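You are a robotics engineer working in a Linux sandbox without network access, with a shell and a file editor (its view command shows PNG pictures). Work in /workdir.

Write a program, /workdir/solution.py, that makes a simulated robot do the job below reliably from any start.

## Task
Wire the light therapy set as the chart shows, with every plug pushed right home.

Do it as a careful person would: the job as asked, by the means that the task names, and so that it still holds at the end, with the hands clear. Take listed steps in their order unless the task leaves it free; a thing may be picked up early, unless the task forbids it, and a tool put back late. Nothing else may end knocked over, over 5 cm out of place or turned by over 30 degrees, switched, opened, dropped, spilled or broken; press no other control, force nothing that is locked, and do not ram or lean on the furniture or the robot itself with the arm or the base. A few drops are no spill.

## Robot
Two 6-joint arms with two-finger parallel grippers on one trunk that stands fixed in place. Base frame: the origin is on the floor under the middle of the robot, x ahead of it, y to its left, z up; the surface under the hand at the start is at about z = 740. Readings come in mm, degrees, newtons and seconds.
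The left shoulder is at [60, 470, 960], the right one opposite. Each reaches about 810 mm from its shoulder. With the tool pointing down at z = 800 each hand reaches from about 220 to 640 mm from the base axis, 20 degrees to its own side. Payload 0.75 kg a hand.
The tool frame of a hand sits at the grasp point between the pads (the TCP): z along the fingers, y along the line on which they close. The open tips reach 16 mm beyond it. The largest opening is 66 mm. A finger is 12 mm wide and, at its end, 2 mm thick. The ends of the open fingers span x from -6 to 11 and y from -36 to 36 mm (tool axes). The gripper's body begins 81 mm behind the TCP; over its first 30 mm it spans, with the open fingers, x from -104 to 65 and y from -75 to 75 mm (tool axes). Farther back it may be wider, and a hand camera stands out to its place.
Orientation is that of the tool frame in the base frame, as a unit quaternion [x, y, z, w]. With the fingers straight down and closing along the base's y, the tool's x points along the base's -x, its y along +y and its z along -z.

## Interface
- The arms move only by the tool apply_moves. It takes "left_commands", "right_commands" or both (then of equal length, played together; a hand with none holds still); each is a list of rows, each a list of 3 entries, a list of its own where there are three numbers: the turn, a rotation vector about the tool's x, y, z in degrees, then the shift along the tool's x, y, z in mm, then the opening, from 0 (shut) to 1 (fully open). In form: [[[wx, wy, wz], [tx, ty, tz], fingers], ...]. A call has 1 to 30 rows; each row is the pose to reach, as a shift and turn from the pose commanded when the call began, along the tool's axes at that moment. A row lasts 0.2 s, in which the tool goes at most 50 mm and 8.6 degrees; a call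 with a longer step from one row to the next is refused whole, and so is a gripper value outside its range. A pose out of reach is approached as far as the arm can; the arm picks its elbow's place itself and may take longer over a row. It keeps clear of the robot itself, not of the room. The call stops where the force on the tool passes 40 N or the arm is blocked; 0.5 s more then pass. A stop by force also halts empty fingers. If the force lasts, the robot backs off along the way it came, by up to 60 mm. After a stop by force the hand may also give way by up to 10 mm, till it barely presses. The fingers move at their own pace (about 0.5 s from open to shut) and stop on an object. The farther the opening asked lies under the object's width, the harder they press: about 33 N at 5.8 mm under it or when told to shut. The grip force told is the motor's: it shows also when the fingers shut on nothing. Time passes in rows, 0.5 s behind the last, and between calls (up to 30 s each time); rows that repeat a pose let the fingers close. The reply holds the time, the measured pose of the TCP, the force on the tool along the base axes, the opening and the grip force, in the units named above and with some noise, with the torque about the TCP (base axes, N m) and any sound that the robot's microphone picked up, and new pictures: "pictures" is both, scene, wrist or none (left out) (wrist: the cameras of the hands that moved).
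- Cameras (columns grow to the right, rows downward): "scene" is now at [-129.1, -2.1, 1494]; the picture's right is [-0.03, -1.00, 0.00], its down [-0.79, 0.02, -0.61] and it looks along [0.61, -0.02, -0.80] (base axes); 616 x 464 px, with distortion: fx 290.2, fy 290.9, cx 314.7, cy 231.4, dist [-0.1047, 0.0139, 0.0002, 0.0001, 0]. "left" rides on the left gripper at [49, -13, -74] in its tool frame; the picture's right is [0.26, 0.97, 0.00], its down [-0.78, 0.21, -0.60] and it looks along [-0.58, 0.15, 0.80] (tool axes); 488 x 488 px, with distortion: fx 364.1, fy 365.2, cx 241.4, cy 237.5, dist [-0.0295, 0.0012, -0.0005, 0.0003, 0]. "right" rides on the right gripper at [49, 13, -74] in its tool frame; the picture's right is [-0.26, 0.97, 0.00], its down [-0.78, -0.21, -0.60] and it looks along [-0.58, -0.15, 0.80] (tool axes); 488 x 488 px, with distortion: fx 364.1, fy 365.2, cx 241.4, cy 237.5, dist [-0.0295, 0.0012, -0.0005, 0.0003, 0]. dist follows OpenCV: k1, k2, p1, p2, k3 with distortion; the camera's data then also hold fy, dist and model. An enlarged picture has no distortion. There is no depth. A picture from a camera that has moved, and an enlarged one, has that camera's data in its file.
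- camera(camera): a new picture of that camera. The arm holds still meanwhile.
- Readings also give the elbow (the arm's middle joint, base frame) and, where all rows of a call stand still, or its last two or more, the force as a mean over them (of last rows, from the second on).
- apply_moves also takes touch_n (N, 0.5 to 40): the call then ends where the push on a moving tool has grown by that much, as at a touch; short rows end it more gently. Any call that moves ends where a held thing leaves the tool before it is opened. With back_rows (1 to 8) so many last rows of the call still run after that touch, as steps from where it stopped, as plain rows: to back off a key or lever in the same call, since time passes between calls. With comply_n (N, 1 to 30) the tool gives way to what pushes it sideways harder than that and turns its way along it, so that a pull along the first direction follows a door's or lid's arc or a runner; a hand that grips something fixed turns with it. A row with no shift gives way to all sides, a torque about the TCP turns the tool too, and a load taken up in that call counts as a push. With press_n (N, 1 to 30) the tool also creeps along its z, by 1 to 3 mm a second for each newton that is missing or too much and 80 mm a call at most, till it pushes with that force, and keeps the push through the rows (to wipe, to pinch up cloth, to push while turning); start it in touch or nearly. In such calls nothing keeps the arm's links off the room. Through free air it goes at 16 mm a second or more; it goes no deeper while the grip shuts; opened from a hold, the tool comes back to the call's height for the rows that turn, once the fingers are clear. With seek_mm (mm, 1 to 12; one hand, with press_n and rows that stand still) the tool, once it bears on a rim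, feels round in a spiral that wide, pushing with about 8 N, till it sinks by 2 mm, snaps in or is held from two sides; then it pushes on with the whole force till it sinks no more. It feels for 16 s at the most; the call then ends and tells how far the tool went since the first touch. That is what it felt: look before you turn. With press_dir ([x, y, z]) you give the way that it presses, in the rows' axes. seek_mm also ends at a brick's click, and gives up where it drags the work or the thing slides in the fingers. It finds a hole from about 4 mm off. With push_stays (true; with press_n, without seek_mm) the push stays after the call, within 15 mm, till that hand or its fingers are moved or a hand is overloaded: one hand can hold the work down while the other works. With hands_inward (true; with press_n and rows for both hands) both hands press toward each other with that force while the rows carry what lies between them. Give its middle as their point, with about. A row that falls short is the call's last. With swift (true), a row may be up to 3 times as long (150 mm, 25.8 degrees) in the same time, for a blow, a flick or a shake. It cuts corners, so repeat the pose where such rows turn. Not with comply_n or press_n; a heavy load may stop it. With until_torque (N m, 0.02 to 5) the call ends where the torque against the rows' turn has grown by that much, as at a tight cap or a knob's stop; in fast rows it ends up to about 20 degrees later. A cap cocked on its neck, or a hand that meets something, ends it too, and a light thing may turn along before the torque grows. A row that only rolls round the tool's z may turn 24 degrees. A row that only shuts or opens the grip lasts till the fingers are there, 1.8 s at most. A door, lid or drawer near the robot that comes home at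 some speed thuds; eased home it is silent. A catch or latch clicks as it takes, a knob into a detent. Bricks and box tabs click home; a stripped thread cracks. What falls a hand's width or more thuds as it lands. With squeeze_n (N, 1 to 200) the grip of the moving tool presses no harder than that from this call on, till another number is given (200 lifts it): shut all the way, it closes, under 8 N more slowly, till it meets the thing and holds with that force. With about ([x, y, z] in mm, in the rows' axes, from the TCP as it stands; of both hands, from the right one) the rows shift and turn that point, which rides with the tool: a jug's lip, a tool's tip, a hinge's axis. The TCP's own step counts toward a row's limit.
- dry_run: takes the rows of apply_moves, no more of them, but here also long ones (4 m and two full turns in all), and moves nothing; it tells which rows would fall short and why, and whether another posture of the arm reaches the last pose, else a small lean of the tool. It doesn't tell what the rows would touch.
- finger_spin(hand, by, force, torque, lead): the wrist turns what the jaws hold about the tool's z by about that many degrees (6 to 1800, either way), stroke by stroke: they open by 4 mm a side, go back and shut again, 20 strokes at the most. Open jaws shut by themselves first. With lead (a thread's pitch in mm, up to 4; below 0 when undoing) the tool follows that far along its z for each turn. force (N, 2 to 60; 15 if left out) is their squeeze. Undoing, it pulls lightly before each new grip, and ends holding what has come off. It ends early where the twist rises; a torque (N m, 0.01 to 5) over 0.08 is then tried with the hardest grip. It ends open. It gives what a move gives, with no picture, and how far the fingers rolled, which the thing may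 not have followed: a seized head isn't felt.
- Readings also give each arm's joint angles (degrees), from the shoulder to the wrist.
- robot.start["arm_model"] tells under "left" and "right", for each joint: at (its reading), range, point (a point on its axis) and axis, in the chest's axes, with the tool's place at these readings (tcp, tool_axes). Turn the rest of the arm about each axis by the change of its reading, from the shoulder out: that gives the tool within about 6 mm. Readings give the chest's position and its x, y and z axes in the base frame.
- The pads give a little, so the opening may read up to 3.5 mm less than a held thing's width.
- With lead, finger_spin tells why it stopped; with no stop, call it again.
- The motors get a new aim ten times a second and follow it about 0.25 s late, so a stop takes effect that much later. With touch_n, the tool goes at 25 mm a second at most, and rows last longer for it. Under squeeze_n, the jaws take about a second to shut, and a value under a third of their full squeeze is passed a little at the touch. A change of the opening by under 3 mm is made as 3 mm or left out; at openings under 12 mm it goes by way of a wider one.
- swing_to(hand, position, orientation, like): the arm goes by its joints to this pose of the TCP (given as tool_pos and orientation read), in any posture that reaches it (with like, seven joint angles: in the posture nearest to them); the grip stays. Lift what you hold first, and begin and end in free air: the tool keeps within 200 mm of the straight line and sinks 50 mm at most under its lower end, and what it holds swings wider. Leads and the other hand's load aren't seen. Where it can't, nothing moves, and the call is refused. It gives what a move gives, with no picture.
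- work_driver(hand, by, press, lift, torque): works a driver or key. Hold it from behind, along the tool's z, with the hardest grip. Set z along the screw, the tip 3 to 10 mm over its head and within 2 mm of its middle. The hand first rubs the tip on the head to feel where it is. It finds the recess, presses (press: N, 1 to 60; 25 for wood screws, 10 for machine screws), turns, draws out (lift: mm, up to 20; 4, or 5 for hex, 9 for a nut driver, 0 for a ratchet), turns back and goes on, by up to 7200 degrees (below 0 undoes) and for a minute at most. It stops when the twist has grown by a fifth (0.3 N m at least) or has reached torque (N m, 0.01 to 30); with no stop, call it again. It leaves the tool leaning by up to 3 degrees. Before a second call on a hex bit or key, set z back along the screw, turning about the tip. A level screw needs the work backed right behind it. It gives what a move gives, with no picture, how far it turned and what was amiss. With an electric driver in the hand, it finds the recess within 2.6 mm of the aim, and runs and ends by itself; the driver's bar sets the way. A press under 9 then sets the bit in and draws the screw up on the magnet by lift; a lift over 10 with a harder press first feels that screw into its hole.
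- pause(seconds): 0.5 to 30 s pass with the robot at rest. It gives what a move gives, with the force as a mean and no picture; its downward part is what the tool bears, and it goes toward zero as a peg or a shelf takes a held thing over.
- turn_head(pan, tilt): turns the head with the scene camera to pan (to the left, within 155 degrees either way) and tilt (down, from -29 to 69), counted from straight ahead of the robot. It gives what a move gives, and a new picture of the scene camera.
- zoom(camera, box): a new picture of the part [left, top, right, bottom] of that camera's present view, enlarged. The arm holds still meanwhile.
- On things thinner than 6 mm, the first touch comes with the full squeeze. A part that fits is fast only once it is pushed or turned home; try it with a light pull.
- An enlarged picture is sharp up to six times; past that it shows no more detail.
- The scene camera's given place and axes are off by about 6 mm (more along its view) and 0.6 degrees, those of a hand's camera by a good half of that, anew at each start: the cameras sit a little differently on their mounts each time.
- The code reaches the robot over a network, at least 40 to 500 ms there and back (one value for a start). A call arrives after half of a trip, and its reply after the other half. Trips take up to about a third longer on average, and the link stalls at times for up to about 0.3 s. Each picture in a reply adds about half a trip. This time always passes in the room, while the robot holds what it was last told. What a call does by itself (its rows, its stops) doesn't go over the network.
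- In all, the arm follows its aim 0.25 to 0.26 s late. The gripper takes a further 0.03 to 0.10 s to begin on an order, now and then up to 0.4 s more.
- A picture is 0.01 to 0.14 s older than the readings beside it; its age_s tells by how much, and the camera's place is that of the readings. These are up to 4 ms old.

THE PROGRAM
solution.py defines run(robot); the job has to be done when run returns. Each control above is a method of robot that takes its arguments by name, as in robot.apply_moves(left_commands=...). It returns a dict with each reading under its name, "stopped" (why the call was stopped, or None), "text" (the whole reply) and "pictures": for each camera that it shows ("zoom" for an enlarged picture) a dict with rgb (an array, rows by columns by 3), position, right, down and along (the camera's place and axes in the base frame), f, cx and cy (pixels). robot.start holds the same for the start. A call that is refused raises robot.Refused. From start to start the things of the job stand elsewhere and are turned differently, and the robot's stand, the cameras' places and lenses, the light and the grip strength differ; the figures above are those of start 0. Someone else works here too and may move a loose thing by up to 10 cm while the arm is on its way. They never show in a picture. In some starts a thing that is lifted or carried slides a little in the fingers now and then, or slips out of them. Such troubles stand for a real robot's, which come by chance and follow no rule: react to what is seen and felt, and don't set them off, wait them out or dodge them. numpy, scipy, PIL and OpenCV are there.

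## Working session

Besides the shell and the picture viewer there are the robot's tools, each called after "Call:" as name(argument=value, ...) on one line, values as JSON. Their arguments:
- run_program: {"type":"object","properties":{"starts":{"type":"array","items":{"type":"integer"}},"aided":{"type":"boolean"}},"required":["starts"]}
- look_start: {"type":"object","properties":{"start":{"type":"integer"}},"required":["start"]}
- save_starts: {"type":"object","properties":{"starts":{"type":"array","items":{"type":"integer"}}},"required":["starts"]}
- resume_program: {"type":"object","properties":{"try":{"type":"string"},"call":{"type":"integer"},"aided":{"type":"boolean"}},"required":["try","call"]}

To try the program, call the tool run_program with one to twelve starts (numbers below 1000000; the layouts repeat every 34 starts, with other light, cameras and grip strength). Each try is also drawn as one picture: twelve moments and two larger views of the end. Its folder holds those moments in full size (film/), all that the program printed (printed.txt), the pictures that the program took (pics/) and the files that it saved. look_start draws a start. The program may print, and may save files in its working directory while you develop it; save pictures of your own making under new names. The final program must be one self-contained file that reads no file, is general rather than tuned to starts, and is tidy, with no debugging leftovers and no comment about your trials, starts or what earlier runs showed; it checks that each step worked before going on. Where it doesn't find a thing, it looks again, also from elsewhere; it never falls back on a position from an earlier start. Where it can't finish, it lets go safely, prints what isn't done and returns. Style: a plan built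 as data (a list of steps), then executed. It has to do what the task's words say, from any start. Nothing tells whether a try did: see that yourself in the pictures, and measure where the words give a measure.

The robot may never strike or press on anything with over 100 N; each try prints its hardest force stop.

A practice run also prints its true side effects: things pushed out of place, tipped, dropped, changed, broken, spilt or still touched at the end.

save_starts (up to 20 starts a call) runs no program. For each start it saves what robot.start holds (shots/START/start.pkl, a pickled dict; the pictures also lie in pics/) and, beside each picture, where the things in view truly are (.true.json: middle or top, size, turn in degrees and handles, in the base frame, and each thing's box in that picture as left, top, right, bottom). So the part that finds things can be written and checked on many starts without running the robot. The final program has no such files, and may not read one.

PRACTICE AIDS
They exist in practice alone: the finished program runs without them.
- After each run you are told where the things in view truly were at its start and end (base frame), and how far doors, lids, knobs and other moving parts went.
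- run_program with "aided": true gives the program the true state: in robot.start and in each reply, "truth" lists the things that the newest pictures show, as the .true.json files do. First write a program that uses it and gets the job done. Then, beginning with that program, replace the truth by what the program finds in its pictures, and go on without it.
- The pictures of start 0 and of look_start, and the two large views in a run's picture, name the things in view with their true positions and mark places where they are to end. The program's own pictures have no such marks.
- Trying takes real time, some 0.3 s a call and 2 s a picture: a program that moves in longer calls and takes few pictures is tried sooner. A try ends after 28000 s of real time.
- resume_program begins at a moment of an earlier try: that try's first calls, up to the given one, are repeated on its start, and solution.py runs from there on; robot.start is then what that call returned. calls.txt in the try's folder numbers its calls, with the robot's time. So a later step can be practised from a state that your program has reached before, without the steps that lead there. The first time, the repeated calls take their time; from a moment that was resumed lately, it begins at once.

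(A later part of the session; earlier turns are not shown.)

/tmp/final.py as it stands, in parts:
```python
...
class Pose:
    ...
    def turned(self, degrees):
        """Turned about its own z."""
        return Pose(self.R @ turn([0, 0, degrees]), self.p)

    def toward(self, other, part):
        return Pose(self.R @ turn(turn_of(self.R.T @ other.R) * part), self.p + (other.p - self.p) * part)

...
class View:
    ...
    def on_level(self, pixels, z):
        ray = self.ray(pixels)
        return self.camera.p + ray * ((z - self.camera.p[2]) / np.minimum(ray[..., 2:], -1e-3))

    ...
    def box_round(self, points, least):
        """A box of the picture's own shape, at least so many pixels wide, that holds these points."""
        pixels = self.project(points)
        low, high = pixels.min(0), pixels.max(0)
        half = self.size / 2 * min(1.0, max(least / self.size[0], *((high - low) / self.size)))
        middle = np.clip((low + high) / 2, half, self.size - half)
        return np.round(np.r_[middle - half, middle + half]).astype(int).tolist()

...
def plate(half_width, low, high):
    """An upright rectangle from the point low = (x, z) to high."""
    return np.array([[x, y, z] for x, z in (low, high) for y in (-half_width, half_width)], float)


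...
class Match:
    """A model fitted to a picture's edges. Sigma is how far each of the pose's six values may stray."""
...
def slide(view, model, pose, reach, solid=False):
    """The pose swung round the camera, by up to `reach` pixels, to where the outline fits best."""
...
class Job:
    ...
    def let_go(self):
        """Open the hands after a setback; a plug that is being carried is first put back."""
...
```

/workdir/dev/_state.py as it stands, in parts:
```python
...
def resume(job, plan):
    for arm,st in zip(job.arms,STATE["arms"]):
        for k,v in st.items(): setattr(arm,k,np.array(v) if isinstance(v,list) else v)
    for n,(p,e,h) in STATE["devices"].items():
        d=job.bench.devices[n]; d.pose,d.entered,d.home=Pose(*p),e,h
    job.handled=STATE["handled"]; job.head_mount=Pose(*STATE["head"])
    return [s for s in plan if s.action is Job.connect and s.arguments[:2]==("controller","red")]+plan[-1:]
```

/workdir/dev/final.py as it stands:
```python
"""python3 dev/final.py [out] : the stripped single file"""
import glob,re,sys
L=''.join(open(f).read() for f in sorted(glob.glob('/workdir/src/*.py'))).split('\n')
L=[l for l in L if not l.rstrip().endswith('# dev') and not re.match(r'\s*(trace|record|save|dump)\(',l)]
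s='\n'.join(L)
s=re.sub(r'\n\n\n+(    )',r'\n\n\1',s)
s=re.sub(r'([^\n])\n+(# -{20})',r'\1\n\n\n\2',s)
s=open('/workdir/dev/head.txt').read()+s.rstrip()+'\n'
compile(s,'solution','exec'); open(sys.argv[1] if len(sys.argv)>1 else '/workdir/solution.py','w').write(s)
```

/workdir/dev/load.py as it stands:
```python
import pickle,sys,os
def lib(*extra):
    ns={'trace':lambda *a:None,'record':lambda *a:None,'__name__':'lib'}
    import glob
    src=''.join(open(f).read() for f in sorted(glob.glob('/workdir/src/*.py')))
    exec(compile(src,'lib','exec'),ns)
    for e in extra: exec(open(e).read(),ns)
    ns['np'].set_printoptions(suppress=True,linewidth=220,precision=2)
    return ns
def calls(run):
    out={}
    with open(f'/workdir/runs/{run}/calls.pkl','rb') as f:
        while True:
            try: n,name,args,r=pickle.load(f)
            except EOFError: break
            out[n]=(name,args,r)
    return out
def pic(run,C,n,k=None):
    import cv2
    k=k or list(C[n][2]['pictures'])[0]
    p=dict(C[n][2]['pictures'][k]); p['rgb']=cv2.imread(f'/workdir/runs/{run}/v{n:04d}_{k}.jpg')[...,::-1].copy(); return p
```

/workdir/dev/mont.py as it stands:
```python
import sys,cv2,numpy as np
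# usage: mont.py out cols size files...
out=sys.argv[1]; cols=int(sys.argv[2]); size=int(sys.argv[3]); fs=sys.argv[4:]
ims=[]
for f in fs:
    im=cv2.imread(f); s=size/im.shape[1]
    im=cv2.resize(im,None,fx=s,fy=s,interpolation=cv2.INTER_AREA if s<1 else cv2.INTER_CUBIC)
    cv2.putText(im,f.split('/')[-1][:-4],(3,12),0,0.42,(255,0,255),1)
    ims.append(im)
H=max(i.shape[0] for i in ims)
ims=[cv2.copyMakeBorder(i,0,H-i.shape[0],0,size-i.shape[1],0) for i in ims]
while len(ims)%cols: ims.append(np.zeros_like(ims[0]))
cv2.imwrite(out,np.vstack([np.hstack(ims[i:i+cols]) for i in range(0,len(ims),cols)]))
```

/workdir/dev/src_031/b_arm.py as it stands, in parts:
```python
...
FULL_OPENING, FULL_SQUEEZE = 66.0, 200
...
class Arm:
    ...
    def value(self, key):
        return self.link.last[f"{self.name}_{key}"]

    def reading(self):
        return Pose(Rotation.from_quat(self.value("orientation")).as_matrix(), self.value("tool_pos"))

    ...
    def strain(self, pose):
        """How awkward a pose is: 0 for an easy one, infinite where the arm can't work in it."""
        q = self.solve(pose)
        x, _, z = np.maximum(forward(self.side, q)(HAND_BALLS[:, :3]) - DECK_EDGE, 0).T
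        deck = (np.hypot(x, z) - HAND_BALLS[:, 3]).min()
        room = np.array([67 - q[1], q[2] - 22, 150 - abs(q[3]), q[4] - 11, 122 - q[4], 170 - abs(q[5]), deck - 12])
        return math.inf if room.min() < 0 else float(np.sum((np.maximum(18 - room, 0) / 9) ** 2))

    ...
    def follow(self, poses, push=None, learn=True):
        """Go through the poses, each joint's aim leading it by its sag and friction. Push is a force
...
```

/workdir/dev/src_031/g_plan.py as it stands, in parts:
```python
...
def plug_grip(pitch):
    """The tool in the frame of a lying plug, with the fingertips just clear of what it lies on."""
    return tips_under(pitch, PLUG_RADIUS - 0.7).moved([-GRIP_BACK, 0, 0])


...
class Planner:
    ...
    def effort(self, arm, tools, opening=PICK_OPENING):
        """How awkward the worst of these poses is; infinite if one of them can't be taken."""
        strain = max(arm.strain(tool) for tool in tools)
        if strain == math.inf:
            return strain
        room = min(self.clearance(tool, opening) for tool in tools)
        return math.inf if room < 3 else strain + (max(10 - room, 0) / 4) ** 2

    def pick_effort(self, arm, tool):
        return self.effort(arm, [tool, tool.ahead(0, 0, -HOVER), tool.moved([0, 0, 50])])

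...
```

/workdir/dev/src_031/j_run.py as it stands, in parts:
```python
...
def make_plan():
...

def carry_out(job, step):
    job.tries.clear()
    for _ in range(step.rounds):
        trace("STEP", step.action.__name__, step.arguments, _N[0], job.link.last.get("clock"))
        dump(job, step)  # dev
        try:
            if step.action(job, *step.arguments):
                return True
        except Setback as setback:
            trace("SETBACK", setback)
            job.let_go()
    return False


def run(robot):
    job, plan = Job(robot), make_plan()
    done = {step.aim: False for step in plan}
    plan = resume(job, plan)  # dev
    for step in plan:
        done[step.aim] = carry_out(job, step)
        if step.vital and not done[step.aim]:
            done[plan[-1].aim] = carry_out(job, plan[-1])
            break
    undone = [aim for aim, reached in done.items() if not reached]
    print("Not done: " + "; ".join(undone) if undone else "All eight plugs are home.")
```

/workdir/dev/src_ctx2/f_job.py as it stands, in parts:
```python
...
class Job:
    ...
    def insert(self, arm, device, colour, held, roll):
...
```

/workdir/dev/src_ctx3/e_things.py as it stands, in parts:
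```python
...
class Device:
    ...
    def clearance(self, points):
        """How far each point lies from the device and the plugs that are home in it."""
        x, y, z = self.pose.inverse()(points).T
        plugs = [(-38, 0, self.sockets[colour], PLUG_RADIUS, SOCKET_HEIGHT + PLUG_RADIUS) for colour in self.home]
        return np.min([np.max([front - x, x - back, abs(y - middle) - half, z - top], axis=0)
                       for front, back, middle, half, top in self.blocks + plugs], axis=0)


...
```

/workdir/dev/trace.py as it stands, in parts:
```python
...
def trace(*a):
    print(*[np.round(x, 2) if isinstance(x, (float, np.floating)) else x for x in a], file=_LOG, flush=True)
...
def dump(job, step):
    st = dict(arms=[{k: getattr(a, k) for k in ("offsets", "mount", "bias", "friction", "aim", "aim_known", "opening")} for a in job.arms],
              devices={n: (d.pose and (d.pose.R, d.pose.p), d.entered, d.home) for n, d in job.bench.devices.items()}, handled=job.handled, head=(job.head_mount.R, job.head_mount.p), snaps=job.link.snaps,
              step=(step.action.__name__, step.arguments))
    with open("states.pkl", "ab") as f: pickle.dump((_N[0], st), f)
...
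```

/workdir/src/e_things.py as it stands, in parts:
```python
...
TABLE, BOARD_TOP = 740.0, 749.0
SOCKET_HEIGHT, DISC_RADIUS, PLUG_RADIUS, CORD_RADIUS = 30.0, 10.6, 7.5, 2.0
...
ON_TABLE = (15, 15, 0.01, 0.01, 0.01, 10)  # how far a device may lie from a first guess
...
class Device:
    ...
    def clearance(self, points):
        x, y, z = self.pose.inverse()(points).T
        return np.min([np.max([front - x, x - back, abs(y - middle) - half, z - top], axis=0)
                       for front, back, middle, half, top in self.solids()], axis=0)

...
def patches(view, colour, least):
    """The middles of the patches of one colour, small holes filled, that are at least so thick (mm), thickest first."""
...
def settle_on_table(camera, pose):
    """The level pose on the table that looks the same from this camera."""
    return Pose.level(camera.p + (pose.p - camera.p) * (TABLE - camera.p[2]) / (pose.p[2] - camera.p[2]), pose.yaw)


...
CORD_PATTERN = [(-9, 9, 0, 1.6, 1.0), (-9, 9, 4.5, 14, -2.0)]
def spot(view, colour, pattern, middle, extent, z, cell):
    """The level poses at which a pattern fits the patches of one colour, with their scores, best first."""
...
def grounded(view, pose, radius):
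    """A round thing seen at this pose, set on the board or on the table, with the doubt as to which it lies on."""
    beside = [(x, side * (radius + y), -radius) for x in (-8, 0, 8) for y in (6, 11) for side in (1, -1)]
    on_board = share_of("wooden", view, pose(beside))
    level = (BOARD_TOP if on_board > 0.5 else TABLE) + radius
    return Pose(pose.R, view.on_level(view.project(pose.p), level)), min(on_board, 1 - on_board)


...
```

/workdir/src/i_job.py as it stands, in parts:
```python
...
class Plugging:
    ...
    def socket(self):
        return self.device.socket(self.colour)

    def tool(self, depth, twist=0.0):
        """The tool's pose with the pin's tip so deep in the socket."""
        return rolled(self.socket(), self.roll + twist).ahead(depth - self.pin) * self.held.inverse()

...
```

```bash
cd /workdir; rm -rf dev/src_032; cp -r src dev/src_032; python3 dev/summ.py 032 | cut -c1-330; grep -h RESULT runs/032*/trace.txt | awk '{print $(NF-1)}' | sort -n | awk '{a[NR]=$1} END{print NR,a[1],a[int(NR/2)],a[NR-2],a[NR-1],a[NR]}'; cat dev/tops.py
```

```text
032_start148 1153.3 632 bla>p bla>c f blu>b blu>c yel>c yel>t f [453:a cord holds the red plug back] [484:blocked] red>r red>c | All eight plugs are home.
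032_start149 1137.7 625 bla>p bla>c f blu>b blu>c yel>c yel>t f [454:the red plug can't be pushed home as it is now hel] red>r red>c | All eight plugs are home.
032_start150 1174.7 674 bla>p bla>c f blu>b blu>c yel>c HAUL yel>t f red>r f red>c | All eight plugs are home.
032_start156 1055.4 662 bla>p bla>c f blu>b blu>c yel>c yel>t f red>r [513:a cord holds the red plug back]+ red>c | All eight plugs are home.
032_start158 1177.4 593 bla>p bla>c f blu>b blu>c yel>c yel>t f red>r red>c | All eight plugs are home.
032_start160 978.4 618 bla>p bla>c f blu>b blu>c yel>c yel>t f red>r f [527:width] red>c | All eight plugs are home.
032_start161 977.1 591 bla>p bla>c f blu>b blu>c yel>c yel>t f red>r red>c | All eight plugs are home.
032_start165 1258.0 592 bla>p bla>c f blu>b blu>c yel>c yel>t f red>r red>c | All eight plugs are home.
032_start166 1108.7 602 bla>p bla>c f blu>b blu>c yel>c yel>t f red>r f red>c | All eight plugs are home.
032_start167 1148.8 637 bla>p bla>c f blu>b f blu>c yel>c HAUL yel>t f red>r red>c | All eight plugs are home.
032_start168 1026.9 617 bla>p f bla>c f blu>b blu>c yel>c yel>t f red>r red>c | All eight plugs are home.
032_start169 1158.2 657 bla>p bla>c f blu>b blu>c yel>c yel>t f red>r f HAUL [510:the blue cord had to be lifted off the red plug fi] HAUL [550:the blue cord had to be lifted off the red plug fi] red>c | All eight plugs are home.
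96 -2.47 -0.41 0.46 0.51 0.61
"""python3 dev/tops.py 'step regex' k runs... : top views at the k-th matching STEP"""
import sys; sys.path.insert(0,'/workdir/dev')
from dv import *
def top(run,C,n0,x=(250,560),y=(-330,330),cell=1.0):
    zs=[n for n in C if n>n0 and C[n][0]=='zoom' and C[n][1]['camera']=='scene'][:3]
    g=np.dstack([*np.meshgrid(np.arange(x[1],x[0],-cell),np.arange(y[1],y[0],-cell),indexing='ij')]); g=np.dstack([g,np.full(g.shape[:2],751.)])
    im=np.zeros(g.shape,np.uint8)
    for n in (zs[0],zs[2],zs[1]):
        v=View(pic(run,C,n)); p=v.project(g); ok=v.shows(p); im[ok]=v.sample(p)[ok][:,::-1]
    return im
if __name__=='__main__':
    ims=[]
    for d in sys.argv[3:]:
        run=d.rstrip('/').split('/')[-1]; C=calls(run)
        st=[int(l.split()[-2]) for l in open(f'/workdir/runs/{run}/trace.txt') if l.startswith('STEP') and re.search(sys.argv[1],l)]
        try: im=top(run,C,st[int(sys.argv[2])],y=(-260,300))
        except IndexError: continue
        cv2.putText(im,run,(2,14),0,.55,(255,0,255),2); ims.append(im)
    sheet(ims,4,390)
```

View /workdir/runs/032_start168/film.png

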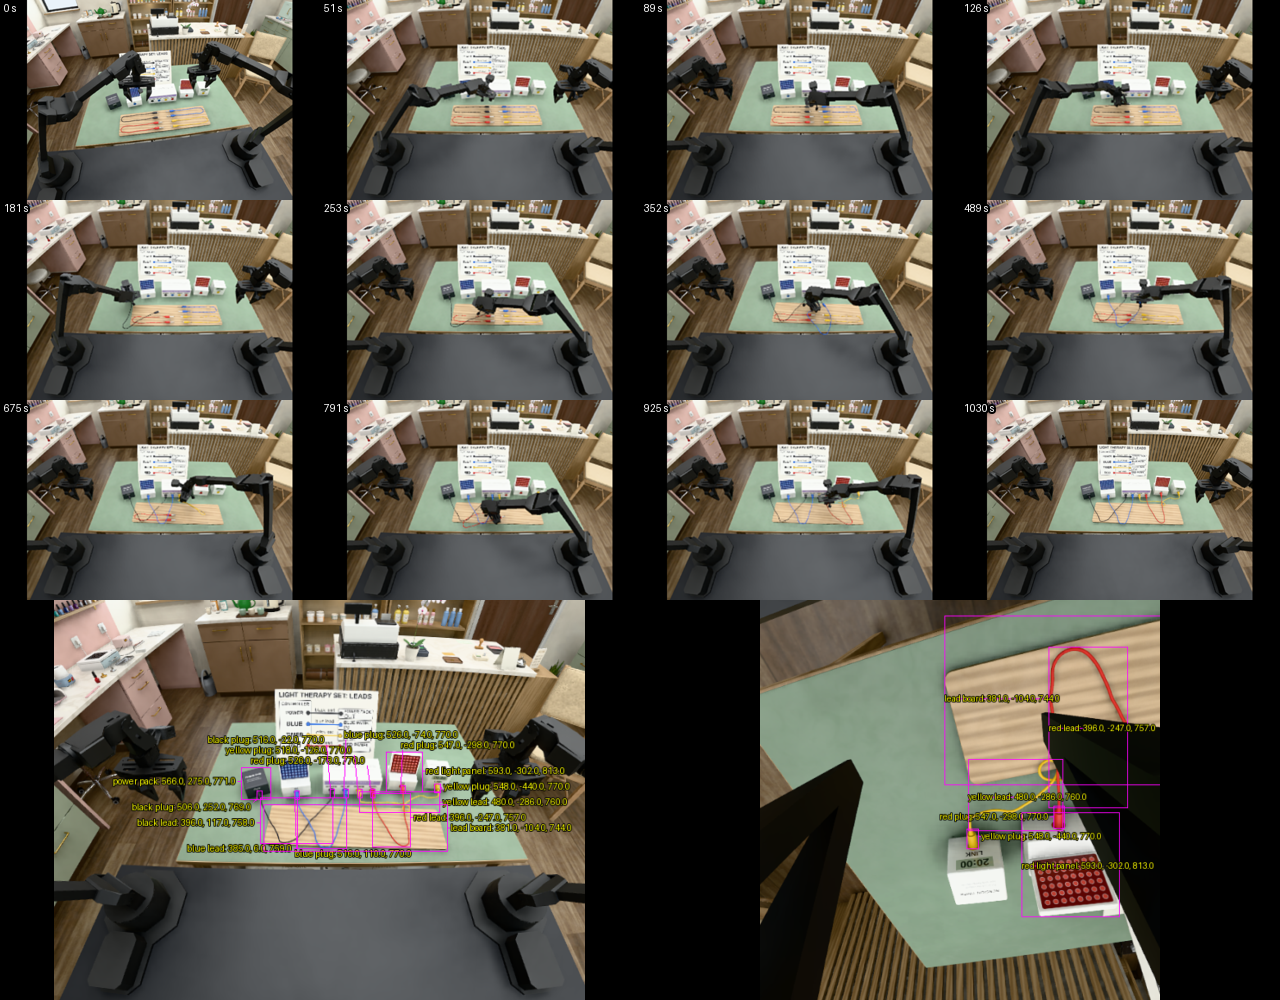

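```bash
cd /workdir && for r in 160 148 149; do echo == $r; grep -v "leads\|^survey\|^carry\|candidate" runs/032_start$r/trace.txt | grep -B7 "SETBACK the\|SETBACK some" | cut -c1-170; done
```

```text
== 160
way inf right 20 8 [382.62  59.2  756.5 ] -21.82 least 1.12
ferry left [382.62  59.2  756.5 ] -21.82 20 [360.    0.  756.5] 0.0
hover [0.98, 0.86, 0.98, 0.98] [0.94, 0.74, 0.94, 0.94] [383.44  57.97 755.97] [ 1.21 -0.84 -0.53 -0.   -0.35 -1.48]
close 0.96 [382.57  58.33 757.3 ] [-0.93 -0.02  1.34  0.    1.07 -0.02]
  [s0535]
down -9.44 [-0.4   0.34  0.57] [-4.6, 6.7, 3.8]
shut 0.0 [ 0.24  0.   -0.29]
SETBACK the fingers did not shut on the red plug alone
== 148
SETBACK a cord holds the red plug back
STEP connect ('red panel', 'red', 'near') 484 863.4
way 2.31 right 30 -16 [346.37  13.08 756.5 ] -22.64 least 1.41
inspect red panel 0.81 [-0.68 -0.2  -0.93  0.07  0.38  0.48] [ 524.33 -217.48  739.07]
hover [0.79, 0.67, 0.31, 0.8] [0.71, 0.6, 0.28, 0.71] [344.9   11.9  756.72] [-0.9  -1.66  0.22 -0.   -0.19 -1.89]
close 0.78 [341.79  12.04 759.19] [-2.88 -1.16  2.49  0.    0.68 -0.91]
  [s0495]
SETBACK something lies under the fingers
== 149
  [s0465]
down -9.03 [-0.5   0.46  0.86] [0.9, 2.2, 3.7]
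shut 13.6 [ 0.03 -0.    1.03]
lift [-0.  0. -0.]
sight plug 0.78 0.14 [-8.08  0.05  0.45  0.   -2.47 -0.03]
sight socket [0.9, 0.78, 0.94] [0.33 0.26 0.11]
  [s0482]
SETBACK the red plug can't be pushed home as it is now held
```

```bash
cd /workdir && python3 dev/final.py /tmp/final.py && python3 dev/names.py /tmp/final.py | head -2; wc /tmp/final.py; awk '{ if (length($0)>130) c++ } END {print c" lines >130"}' /tmp/final.py; awk '{ if (length($0)>m) m=length($0) } END {print m}' /tmp/final.py; grep -n -i "trace\|# dev\|start [0-9]\|truth\|pickle\|open(" /tmp/final.py; python3 -m pyflakes /tmp/final.py 2>&1 | head
```

```text
undefined set()
unused {'run'} set()
 1531  9772 79667 /tmp/final.py
2 lines >130
135
python3.13: No module named pyflakes
```

```bash
cd /workdir && grep -v "leads\|^survey\|^carry" runs/032_start160/trace.txt | grep -A8 "SETBACK the" | cut -c1-170; grep -v "leads\|^survey\|^carry" runs/028_start44/trace.txt | grep -B4 -A5 "SETBACK the fingers" | cut -c1-170;  ls runs/032_start160/ | grep -E "[sv]05[345]" | tr '\n' ' '
```

```text
SETBACK the fingers did not shut on the red plug alone
STEP connect ('controller', 'red', 'near') 542 843.2
  candidate red 1.26 [385.18  68.29 756.5 ] 54.51
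  candidate red 0.88 [356.96  38.72 756.5 ] -140.92
way 1.29 right 25 8 [385.18  68.29 756.5 ] 54.51 least 1.13
inspect controller 0.79 [-0.2  -0.63 -0.25  0.05  0.03 -0.03] [524.38  -0.81 739.75]
hover [0.94, 0.84, 0.93, 0.94] [0.9, 0.73, 0.89, 0.9] [385.44  70.26 757.07] [ 1.75  0.93  0.58  0.01 -0.59  2.47]
close 0.87 [384.11  69.43 758.16] [-1.41  0.66  1.1   0.    0.32  0.03]
  [s0553]
down -10.15 [-1.47  4.75  8.22] [-7.0, -14.4, 8.8]
down -8.36 [-1.56  5.15  7.92] [-2.4, 0.1, 8.9]
down -8.16 [-1.47  5.05  7.92] [-5.4, -10.9, 8.8]
shut 0.0 [ 1.38 -0.   12.63]
SETBACK the fingers did not shut on the red plug alone
STEP connect ('controller', 'red', 'near') 543 861.2
  candidate red 1.27 [371.37  70.76 756.5 ] 68.97
way 1.38 right 20 8 [371.37  70.76 756.5 ] 68.97 least 1.29
inspect controller 0.82 [ 0.47 -0.89 -0.07  0.06 -0.29 -0.15] [532.74  -0.95 739.93]
hover [0.98, 0.86, 0.98, 0.98] [0.94, 0.74, 0.93, 0.94] [371.46  71.34 755.18] [ 0.57  0.12 -1.32 -0.   -0.57 -0.37]
s0535.jpg s0553.jpg v0530_zoom.jpg v0531_zoom.jpg v0533_left.jpg v0535_zoom.jpg v0545_zoom.jpg v0546_zoom.jpg v0547_zoom.jpg v0549_right.jpg v0551_right.jpg v0553_zoom.jpg 
```

```bash
cd /workdir/runs/032_start160 && python3 ../../dev/mont.py /tmp/m.png 4 390 v0531_zoom.jpg v0533_left.jpg s0535.jpg v0546_zoom.jpg; python3 ../../dev/mont.py /tmp/m.png 4 390 v0530_zoom.jpg v0533_left.jpg s0535.jpg v0546_zoom.jpg; cd /workdir; python3 - <<'E'
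import sys; sys.path.insert(0,'dev')
from load import *
C=calls('032_start160')
for n in range(533,542):
    r=C[n][2]; print(n,C[n][0],r.get('clock'),r.get('left_tool_pos'),r.get('left_width'),r.get('left_finger_force'),r.get('left_wrist_force'))
E
```

```text
533 camera None None None None None
534 apply_moves 834.3 [357.6, 69.8, 786.6] 25.9 0.0 [-5.9, 8.0, 1.5]
535 zoom None None None None None
536 apply_moves 835.5 [358.1, 69.9, 781.3] 21.1 0.0 [-5.3, 7.4, 2.6]
537 apply_moves 836.5 [360.1, 67.0, 777.2] 21.1 0.0 [-2.1, 4.3, 2.7]
538 apply_moves 837.9 [361.5, 67.0, 768.4] 21.1 0.0 [-4.6, 6.7, 3.8]
539 apply_moves 839.2 [362.0, 66.0, 767.7] 0.0 25.9 [-5.0, 7.9, 2.5]
540 apply_moves 840.2 [361.5, 67.5, 767.4] 0.0 25.9 [-1.0, 2.8, -0.6]
541 apply_moves 841.6 [361.6, 67.5, 767.4] 25.9 0.1 [-0.7, 0.3, -0.7]
```

View /tmp/m.png

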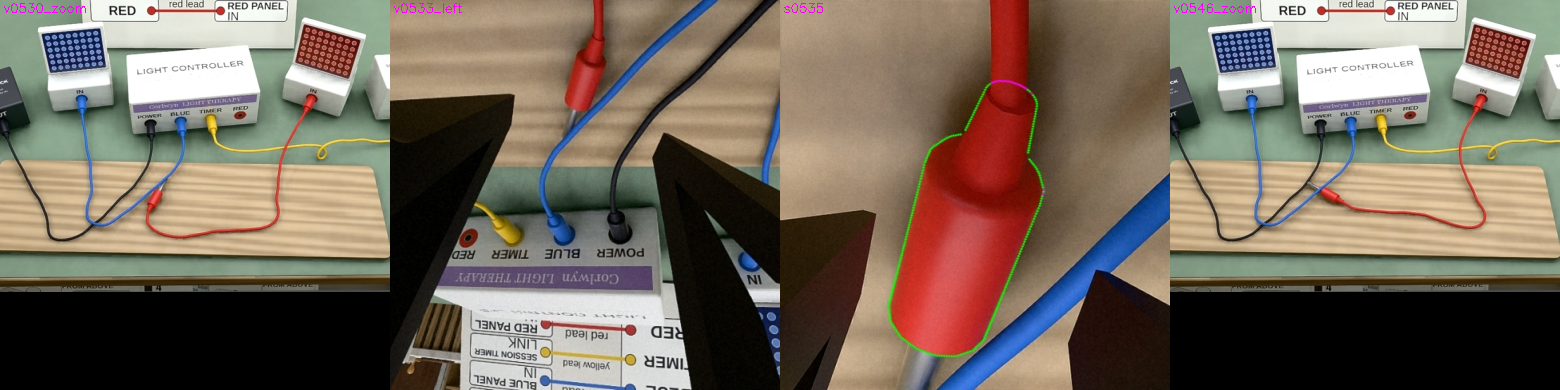

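```bash
cd /workdir && python3 - <<'E'
p='src/j_run.py'; s=open(p).read()
s=s[:s.index('def carry_out')]+'''def carry_out(job, step):
    """Work at a step; gives None once it is done, else what last went wrong."""
    job.tries.clear()
    trouble = "it did not come right"
    for _ in range(step.rounds):
        trace("STEP", step.action.__name__, step.arguments, _N[0], job.link.last.get("clock"))
        dump(job, step)  # dev
        try:
            if step.action(job, *step.arguments):
                return None
        except (Setback, np.linalg.LinAlgError, cv2.error) as setback:
            trace("SETBACK", setback)
            trouble = str(setback)
            job.let_go()
    return trouble


def run(robot):
    job, plan = Job(robot), make_plan()
    troubles = {step.aim: "not begun" for step in plan}
    plan = resume(job, plan)  # dev
    for step in plan:
        troubles[step.aim] = carry_out(job, step)
        if step.vital and troubles[step.aim]:
            troubles[plan[-1].aim] = carry_out(job, plan[-1])
            break
    undone = [f"{aim} ({trouble})" for aim, trouble in troubles.items() if trouble]
    print("Not done: " + "; ".join(undone) if undone else "All eight plugs are home.")
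'''
open(p,'w').write(s)
E
python3 dev/final.py /tmp/final.py; awk 'length($0)>125 {print NR": "$0}' /tmp/final.py; python3 - <<'E'
import ast
t=ast.parse(open('/tmp/final.py').read())
for f in ast.walk(t):
    if isinstance(f,ast.FunctionDef):
        st={n.id for n in ast.walk(f) if isinstance(n,ast.Name) and isinstance(n.ctx,ast.Store)}|{a.arg for a in f.args.args}
        ld={n.id for n in ast.walk(f) if isinstance(n,ast.Name) and isinstance(n.ctx,ast.Load)}
        if st-ld-{'_'}: print(f.name,st-ld-{'_'})
E
```

```text
293:         self.check(self.link.call("swing_to", hand=self.name, position=reading.p.tolist(), like=list(self.value("joint angles")),
566:         return self.blocks + [(-38, 0, self.sockets[colour], PLUG_RADIUS, SOCKET_HEIGHT + PLUG_RADIUS) for colour in self.home]
620:         places = [view.on_level(middle, TABLE + point[2]) for middle in patches(view, colour, 21 if colour == "dark" else 6.5)]
634:     return max((Match(view, device.model, settle_on_table(view.camera, slide(view, device.model, guess, 16)), ON_TABLE, (6, 4, 2, 2))
687:     return [grounded(view, pose, CORD_RADIUS) for _, pose in spot(view, colour, CORD_PATTERN, middle, extent, BOARD_TOP, cell)]
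861:         return min((way._replace(effort=way.effort + self.pick_effort(way.arm, plug * plug_grip(way.pitch))) for way in ways),
908:         sockets = np.mean([device.socket(colour).p for device in self.bench.devices.values() if colour in device.sockets], axis=0)
926:                 options.append((cost + effort + abs(pitch) / 20 + 8 * (1 - part), arm, cord.turned(yaw), pitch, shift * part))
1002:         self.planner, self.arm, self.roll, self.device, self.colour, self.held = planner, way.arm, way.roll, device, colour, held
1055:         self.arm.follow([self.tool(depth + np.sign(push), twist) for twist in twists], push=(socket.R[:, 0] * push, socket.p))
1064:         tipped = next((tool for tool in tools if self.planner.effort(self.arm, [start.toward(tool, 0.5), tool], 15) < 6), start)
1216:         boxes = [self.scene.box_round([(x, y + aside, z) for x, z in ((225, TABLE), (700, TABLE + 150)) for aside in (-170, 170)], 220)
1240:                     tools = [tool for tool in tools if arm.strain(tool) < 4 and self.planner.clearance(tool, FULL_OPENING) > 25]
1260:         match = max((Match(view, device.model, start, IN_HAND_VIEW, (12, 8, 5, 3, 2, 2), prior=device.pose) for start in starts),
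```

```bash
cd /workdir && python3 - <<'E'
def sub(p,*pairs):
    s=open(p).read()
    for a,b in pairs:
        assert s.count(a)==1,(p,a)
        s=s.replace(a,b)
    open(p,'w').write(s)
sub('src/b_arm.py',('''position=reading.p.tolist(), like=list(self.value("joint angles")),
                                  orientation=Rotation.from_matrix(reading.R).as_quat().tolist()))''','''position=reading.p.tolist(),
                                  orientation=Rotation.from_matrix(reading.R).as_quat().tolist(),
                                  like=list(self.value("joint angles"))))'''))
sub('src/e_things.py',
('''        return self.blocks + [(-38, 0, self.sockets[colour], PLUG_RADIUS, SOCKET_HEIGHT + PLUG_RADIUS) for colour in self.home]''',
'''        plugs = [(-38, 0, self.sockets[colour], PLUG_RADIUS, SOCKET_HEIGHT + PLUG_RADIUS) for colour in self.home]
        return self.blocks + plugs'''),
('''        places = [view.on_level(middle, TABLE + point[2]) for middle in patches(view, colour, 21 if colour == "dark" else 6.5)]''',
'''        middles = patches(view, colour, 21 if colour == "dark" else 6.5)
        places = [view.on_level(middle, TABLE + point[2]) for middle in middles]'''),
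('''    return max((Match(view, device.model, settle_on_table(view.camera, slide(view, device.model, guess, 16)), ON_TABLE, (6, 4, 2, 2))
                for view in views), key=Match.support)''',
'''    starts = [(view, settle_on_table(view.camera, slide(view, device.model, guess, 16))) for view in views]
    return max((Match(view, device.model, start, ON_TABLE, (6, 4, 2, 2)) for view, start in starts), key=Match.support)'''),
('''    return [grounded(view, pose, CORD_RADIUS) for _, pose in spot(view, colour, CORD_PATTERN, middle, extent, BOARD_TOP, cell)]''',
'''    found = spot(view, colour, CORD_PATTERN, middle, extent, BOARD_TOP, cell)
    return [grounded(view, pose, CORD_RADIUS) for _, pose in found]'''))
sub('src/g_plan.py',
('''        return min((way._replace(effort=way.effort + self.pick_effort(way.arm, plug * plug_grip(way.pitch))) for way in ways),
                   key=lambda way: way.effort)''',
'''        return min((way._replace(effort=way.effort + self.pick_effort(way.arm, plug * plug_grip(way.pitch)))
                    for way in ways), key=lambda way: way.effort)'''),
('''        sockets = np.mean([device.socket(colour).p for device in self.bench.devices.values() if colour in device.sockets], axis=0)''',
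'''        devices = [device for device in self.bench.devices.values() if colour in device.sockets]
        sockets = np.mean([device.socket(colour).p for device in devices], axis=0)'''),
('''                options.append((cost + effort + abs(pitch) / 20 + 8 * (1 - part), arm, cord.turned(yaw), pitch, shift * part))''',
'''                total = cost + effort + abs(pitch) / 20 + 8 * (1 - part)
                options.append((total, arm, cord.turned(yaw), pitch, shift * part))'''))
sub('src/i_job.py',
('''        self.planner, self.arm, self.roll, self.device, self.colour, self.held = planner, way.arm, way.roll, device, colour, held
''','''        self.planner, self.arm, self.roll = planner, way.arm, way.roll
        self.device, self.colour, self.held = device, colour, held
'''),
('''        self.arm.follow([self.tool(depth + np.sign(push), twist) for twist in twists], push=(socket.R[:, 0] * push, socket.p))''',
'''        tools = [self.tool(depth + np.sign(push), twist) for twist in twists]
        self.arm.follow(tools, push=(socket.R[:, 0] * push, socket.p))'''),
('''        tipped = next((tool for tool in tools if self.planner.effort(self.arm, [start.toward(tool, 0.5), tool], 15) < 6), start)''',
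'''        easy = (tool for tool in tools if self.planner.effort(self.arm, [start.toward(tool, 0.5), tool], 15) < 6)
        tipped = next(easy, start)'''),
('''        boxes = [self.scene.box_round([(x, y + aside, z) for x, z in ((225, TABLE), (700, TABLE + 150)) for aside in (-170, 170)], 220)
                 for y in (370, 0, -370)]''',
'''        third = plate(170, (225, TABLE), (700, TABLE + 150))
        boxes = [self.scene.box_round(third + [0, y, 0], 220) for y in (370, 0, -370)]'''),
('''                    tools = [tool for tool in tools if arm.strain(tool) < 4 and self.planner.clearance(tool, FULL_OPENING) > 25]''',
'''                    tools = [tool for tool in tools
                             if arm.strain(tool) < 4 and self.planner.clearance(tool, FULL_OPENING) > 25]'''),
('''prior=device.pose) for start in starts),
                    key=Match.support)''','''prior=device.pose)
                     for start in starts), key=Match.support)'''))
E
python3 dev/final.py && python3 dev/names.py solution.py | head -2; awk 'length($0)>125' solution.py | wc -l; head -24 solution.py; sed -n '/def sight/,/def approach/p' solution.py; tail -48 solution.py; rm -rf dev/src_033; cp -r src dev/src_033; cp solution.py dev/final_033.py
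```

```text
undefined set()
unused {'run'} set()
0
"""Wires the light therapy set: four leads, eight plugs, each pushed right home.

The devices and plugs are found by fitting their outlines to the pictures. The arms are first calibrated
on the devices; then each plug is picked up, lined up with its socket by the hand's camera, twisted home
under a light push and looked at. Lengths are in mm, angles in degrees and forces in newtons.
"""
import contextlib
import itertools
import math
from collections import Counter, namedtuple

import cv2
import numpy as np
from scipy.ndimage import binary_fill_holes
from scipy.optimize import least_squares
from scipy.spatial.transform import Rotation


# ---------------------------------------------------------------- geometry

UP = np.array([0.0, 0.0, 1.0])


def unit(v):
    def sight(self, reach):
        """From one picture, measure how the plug sits in the fingers and where its socket is; gives the picture."""
        arm, colour, socket, (body, sleeve) = self.arm, self.colour, self.socket(), plug_model(self.colour)
        if arm.value("width") < 9:
            raise Setback(f"the {colour} plug has slipped out of the fingers")
        view = arm.look(np.vstack([(arm.pose() * self.held)(sleeve[0]), socket(ring(0, DISC_RADIUS + reach / 5))]))
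        arm.hide_fingers(view, both=False)
        sigma = (3, 1, 2, 8, 4, 0.5)
        starts = [match_plug(view, colour, view.tool * self.held.ahead(shift), sigma, 30).pose for shift in (0, -7, 7)]
        fit = max((Match(view, [(body[0], EITHER), sleeve], start, sigma, (4, 3, 2, 2), solid=True) for start in starts),
                  key=Match.support)
        held = upright(view.tool.inverse() * fit.pose, np.cross(view.tool.R.T @ fit.pose.R[:, 0], [0, 1, 0]))
        if fit.share(0) + fit.share(1) / 4 < 0.45:
            raise Setback(f"the {colour} plug has shifted in the fingers")
        self.held, marks = held, socket_model(colour)
        start = slide(self.hide_hand(view), marks, socket, reach)
        match = Match(view, marks, start, (2, 3, 3, 0.01, 0.01, 0.01), (8, 5, 3, 2, 2), prior=socket)
        if match.share() < 0.3:
            raise Setback(f"the {self.device.name}'s socket is not where it was")
        self.device.pose = self.device.pose.moved(match.pose.p - socket.p)
        if self.planner.effort(arm, [self.tool(self.pin)], 15) == math.inf:
            raise Setback(f"the {colour} plug can't be pushed home as it is now held")
        return view

    def twist(self, push):
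        """Roll the plug to one side, to the other and back under a steady push; gives how far it went."""
        depth, socket = self.tip()[0], self.socket()
        limits = [side * next((twist for twist in np.arange(TWIST, 6, -2) if self.planner.effort(
            self.arm, [self.tool(min(depth, self.pin), side * twist)], 15) < math.inf), 6) for side in (1, -1)]
        twists = np.interp(np.arange(1, 17), [0, 4, 12, 16], [0, *limits, 0])
        tools = [self.tool(depth + np.sign(push), twist) for twist in twists]
        self.arm.follow(tools, push=(socket.R[:, 0] * push, socket.p))
        return self.tip()[0] - depth

    def shed(self):
        """Draw back and up with the pin pointing down, so that a cord that hangs on it slides off."""
        start, socket = self.tool(-55).moved([0, 0, 25]), self.socket()
        place = socket([-self.pin - 110, 0, 65])
        tools = [Pose.level(place, socket.yaw + yaw) * Pose(turn([0, tilt, 0])) * self.held.inverse()
                 for tilt in (70, 55, 40, 25) for yaw in (-30 * self.arm.side, 0, 30 * self.arm.side)]
        easy = (tool for tool in tools if self.planner.effort(self.arm, [start.toward(tool, 0.5), tool], 15) < 6)
        tipped = next(easy, start)
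        for tool in (start, tipped, start):
            self.arm.go(tool, 15, learn=False)

    def approach(self):
        return self.connect(name, colour)


# ---------------------------------------------------------------- the plan

# The chart joins each socket of the controller to the device that takes the lead of its colour. The ends
# are listed in the order of work, with the plug of the coiled lead (near or far) that is taken for the first.
WIRING = [("black", "power pack", "controller", "far"), ("blue", "blue panel", "controller", "near"),
          ("yellow", "controller", "timer", "near"), ("red", "red panel", "controller", "near")]

# A step's action gives whether it is done; it is called till it is, so many rounds at the most.
Step = namedtuple("Step", "aim action arguments rounds vital")


def make_plan():
    sockets = [(name, colour, first) for colour, *names, first in WIRING for name in names]
    return ([Step("find the devices", Job.survey, (), 3, True), Step("calibrate the arms", Job.calibrate, (), 4, True)]
            + [Step(f"{colour} plug home in the {name}", Job.connect, (name, colour, first), 12, False)
               for name, colour, first in sockets]
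            + [Step(f"{colour} plug home in the {name}", Job.confirm, (name, colour), 8, False)
               for name, colour, _ in sorted(sockets, key=lambda socket: socket[0])]
            + [Step("hands clear", Job.withdraw, (), 3, False)])


def carry_out(job, step):
    """Work at a step; gives None once it is done, else what last went wrong."""
    job.tries.clear()
    trouble = "it did not come right"
    for _ in range(step.rounds):
        try:
            if step.action(job, *step.arguments):
                return None
        except (Setback, np.linalg.LinAlgError, cv2.error) as setback:
            trouble = str(setback)
            job.let_go()
    return trouble


def run(robot):
    job, plan = Job(robot), make_plan()
    troubles = {step.aim: "not begun" for step in plan}
    for step in plan:
        troubles[step.aim] = carry_out(job, step)
        if step.vital and troubles[step.aim]:
            troubles[plan[-1].aim] = carry_out(job, plan[-1])
            break
    undone = [f"{aim} ({trouble})" for aim, trouble in troubles.items() if trouble]
    print("Not done: " + "; ".join(undone) if undone else "All eight plugs are home.")
```

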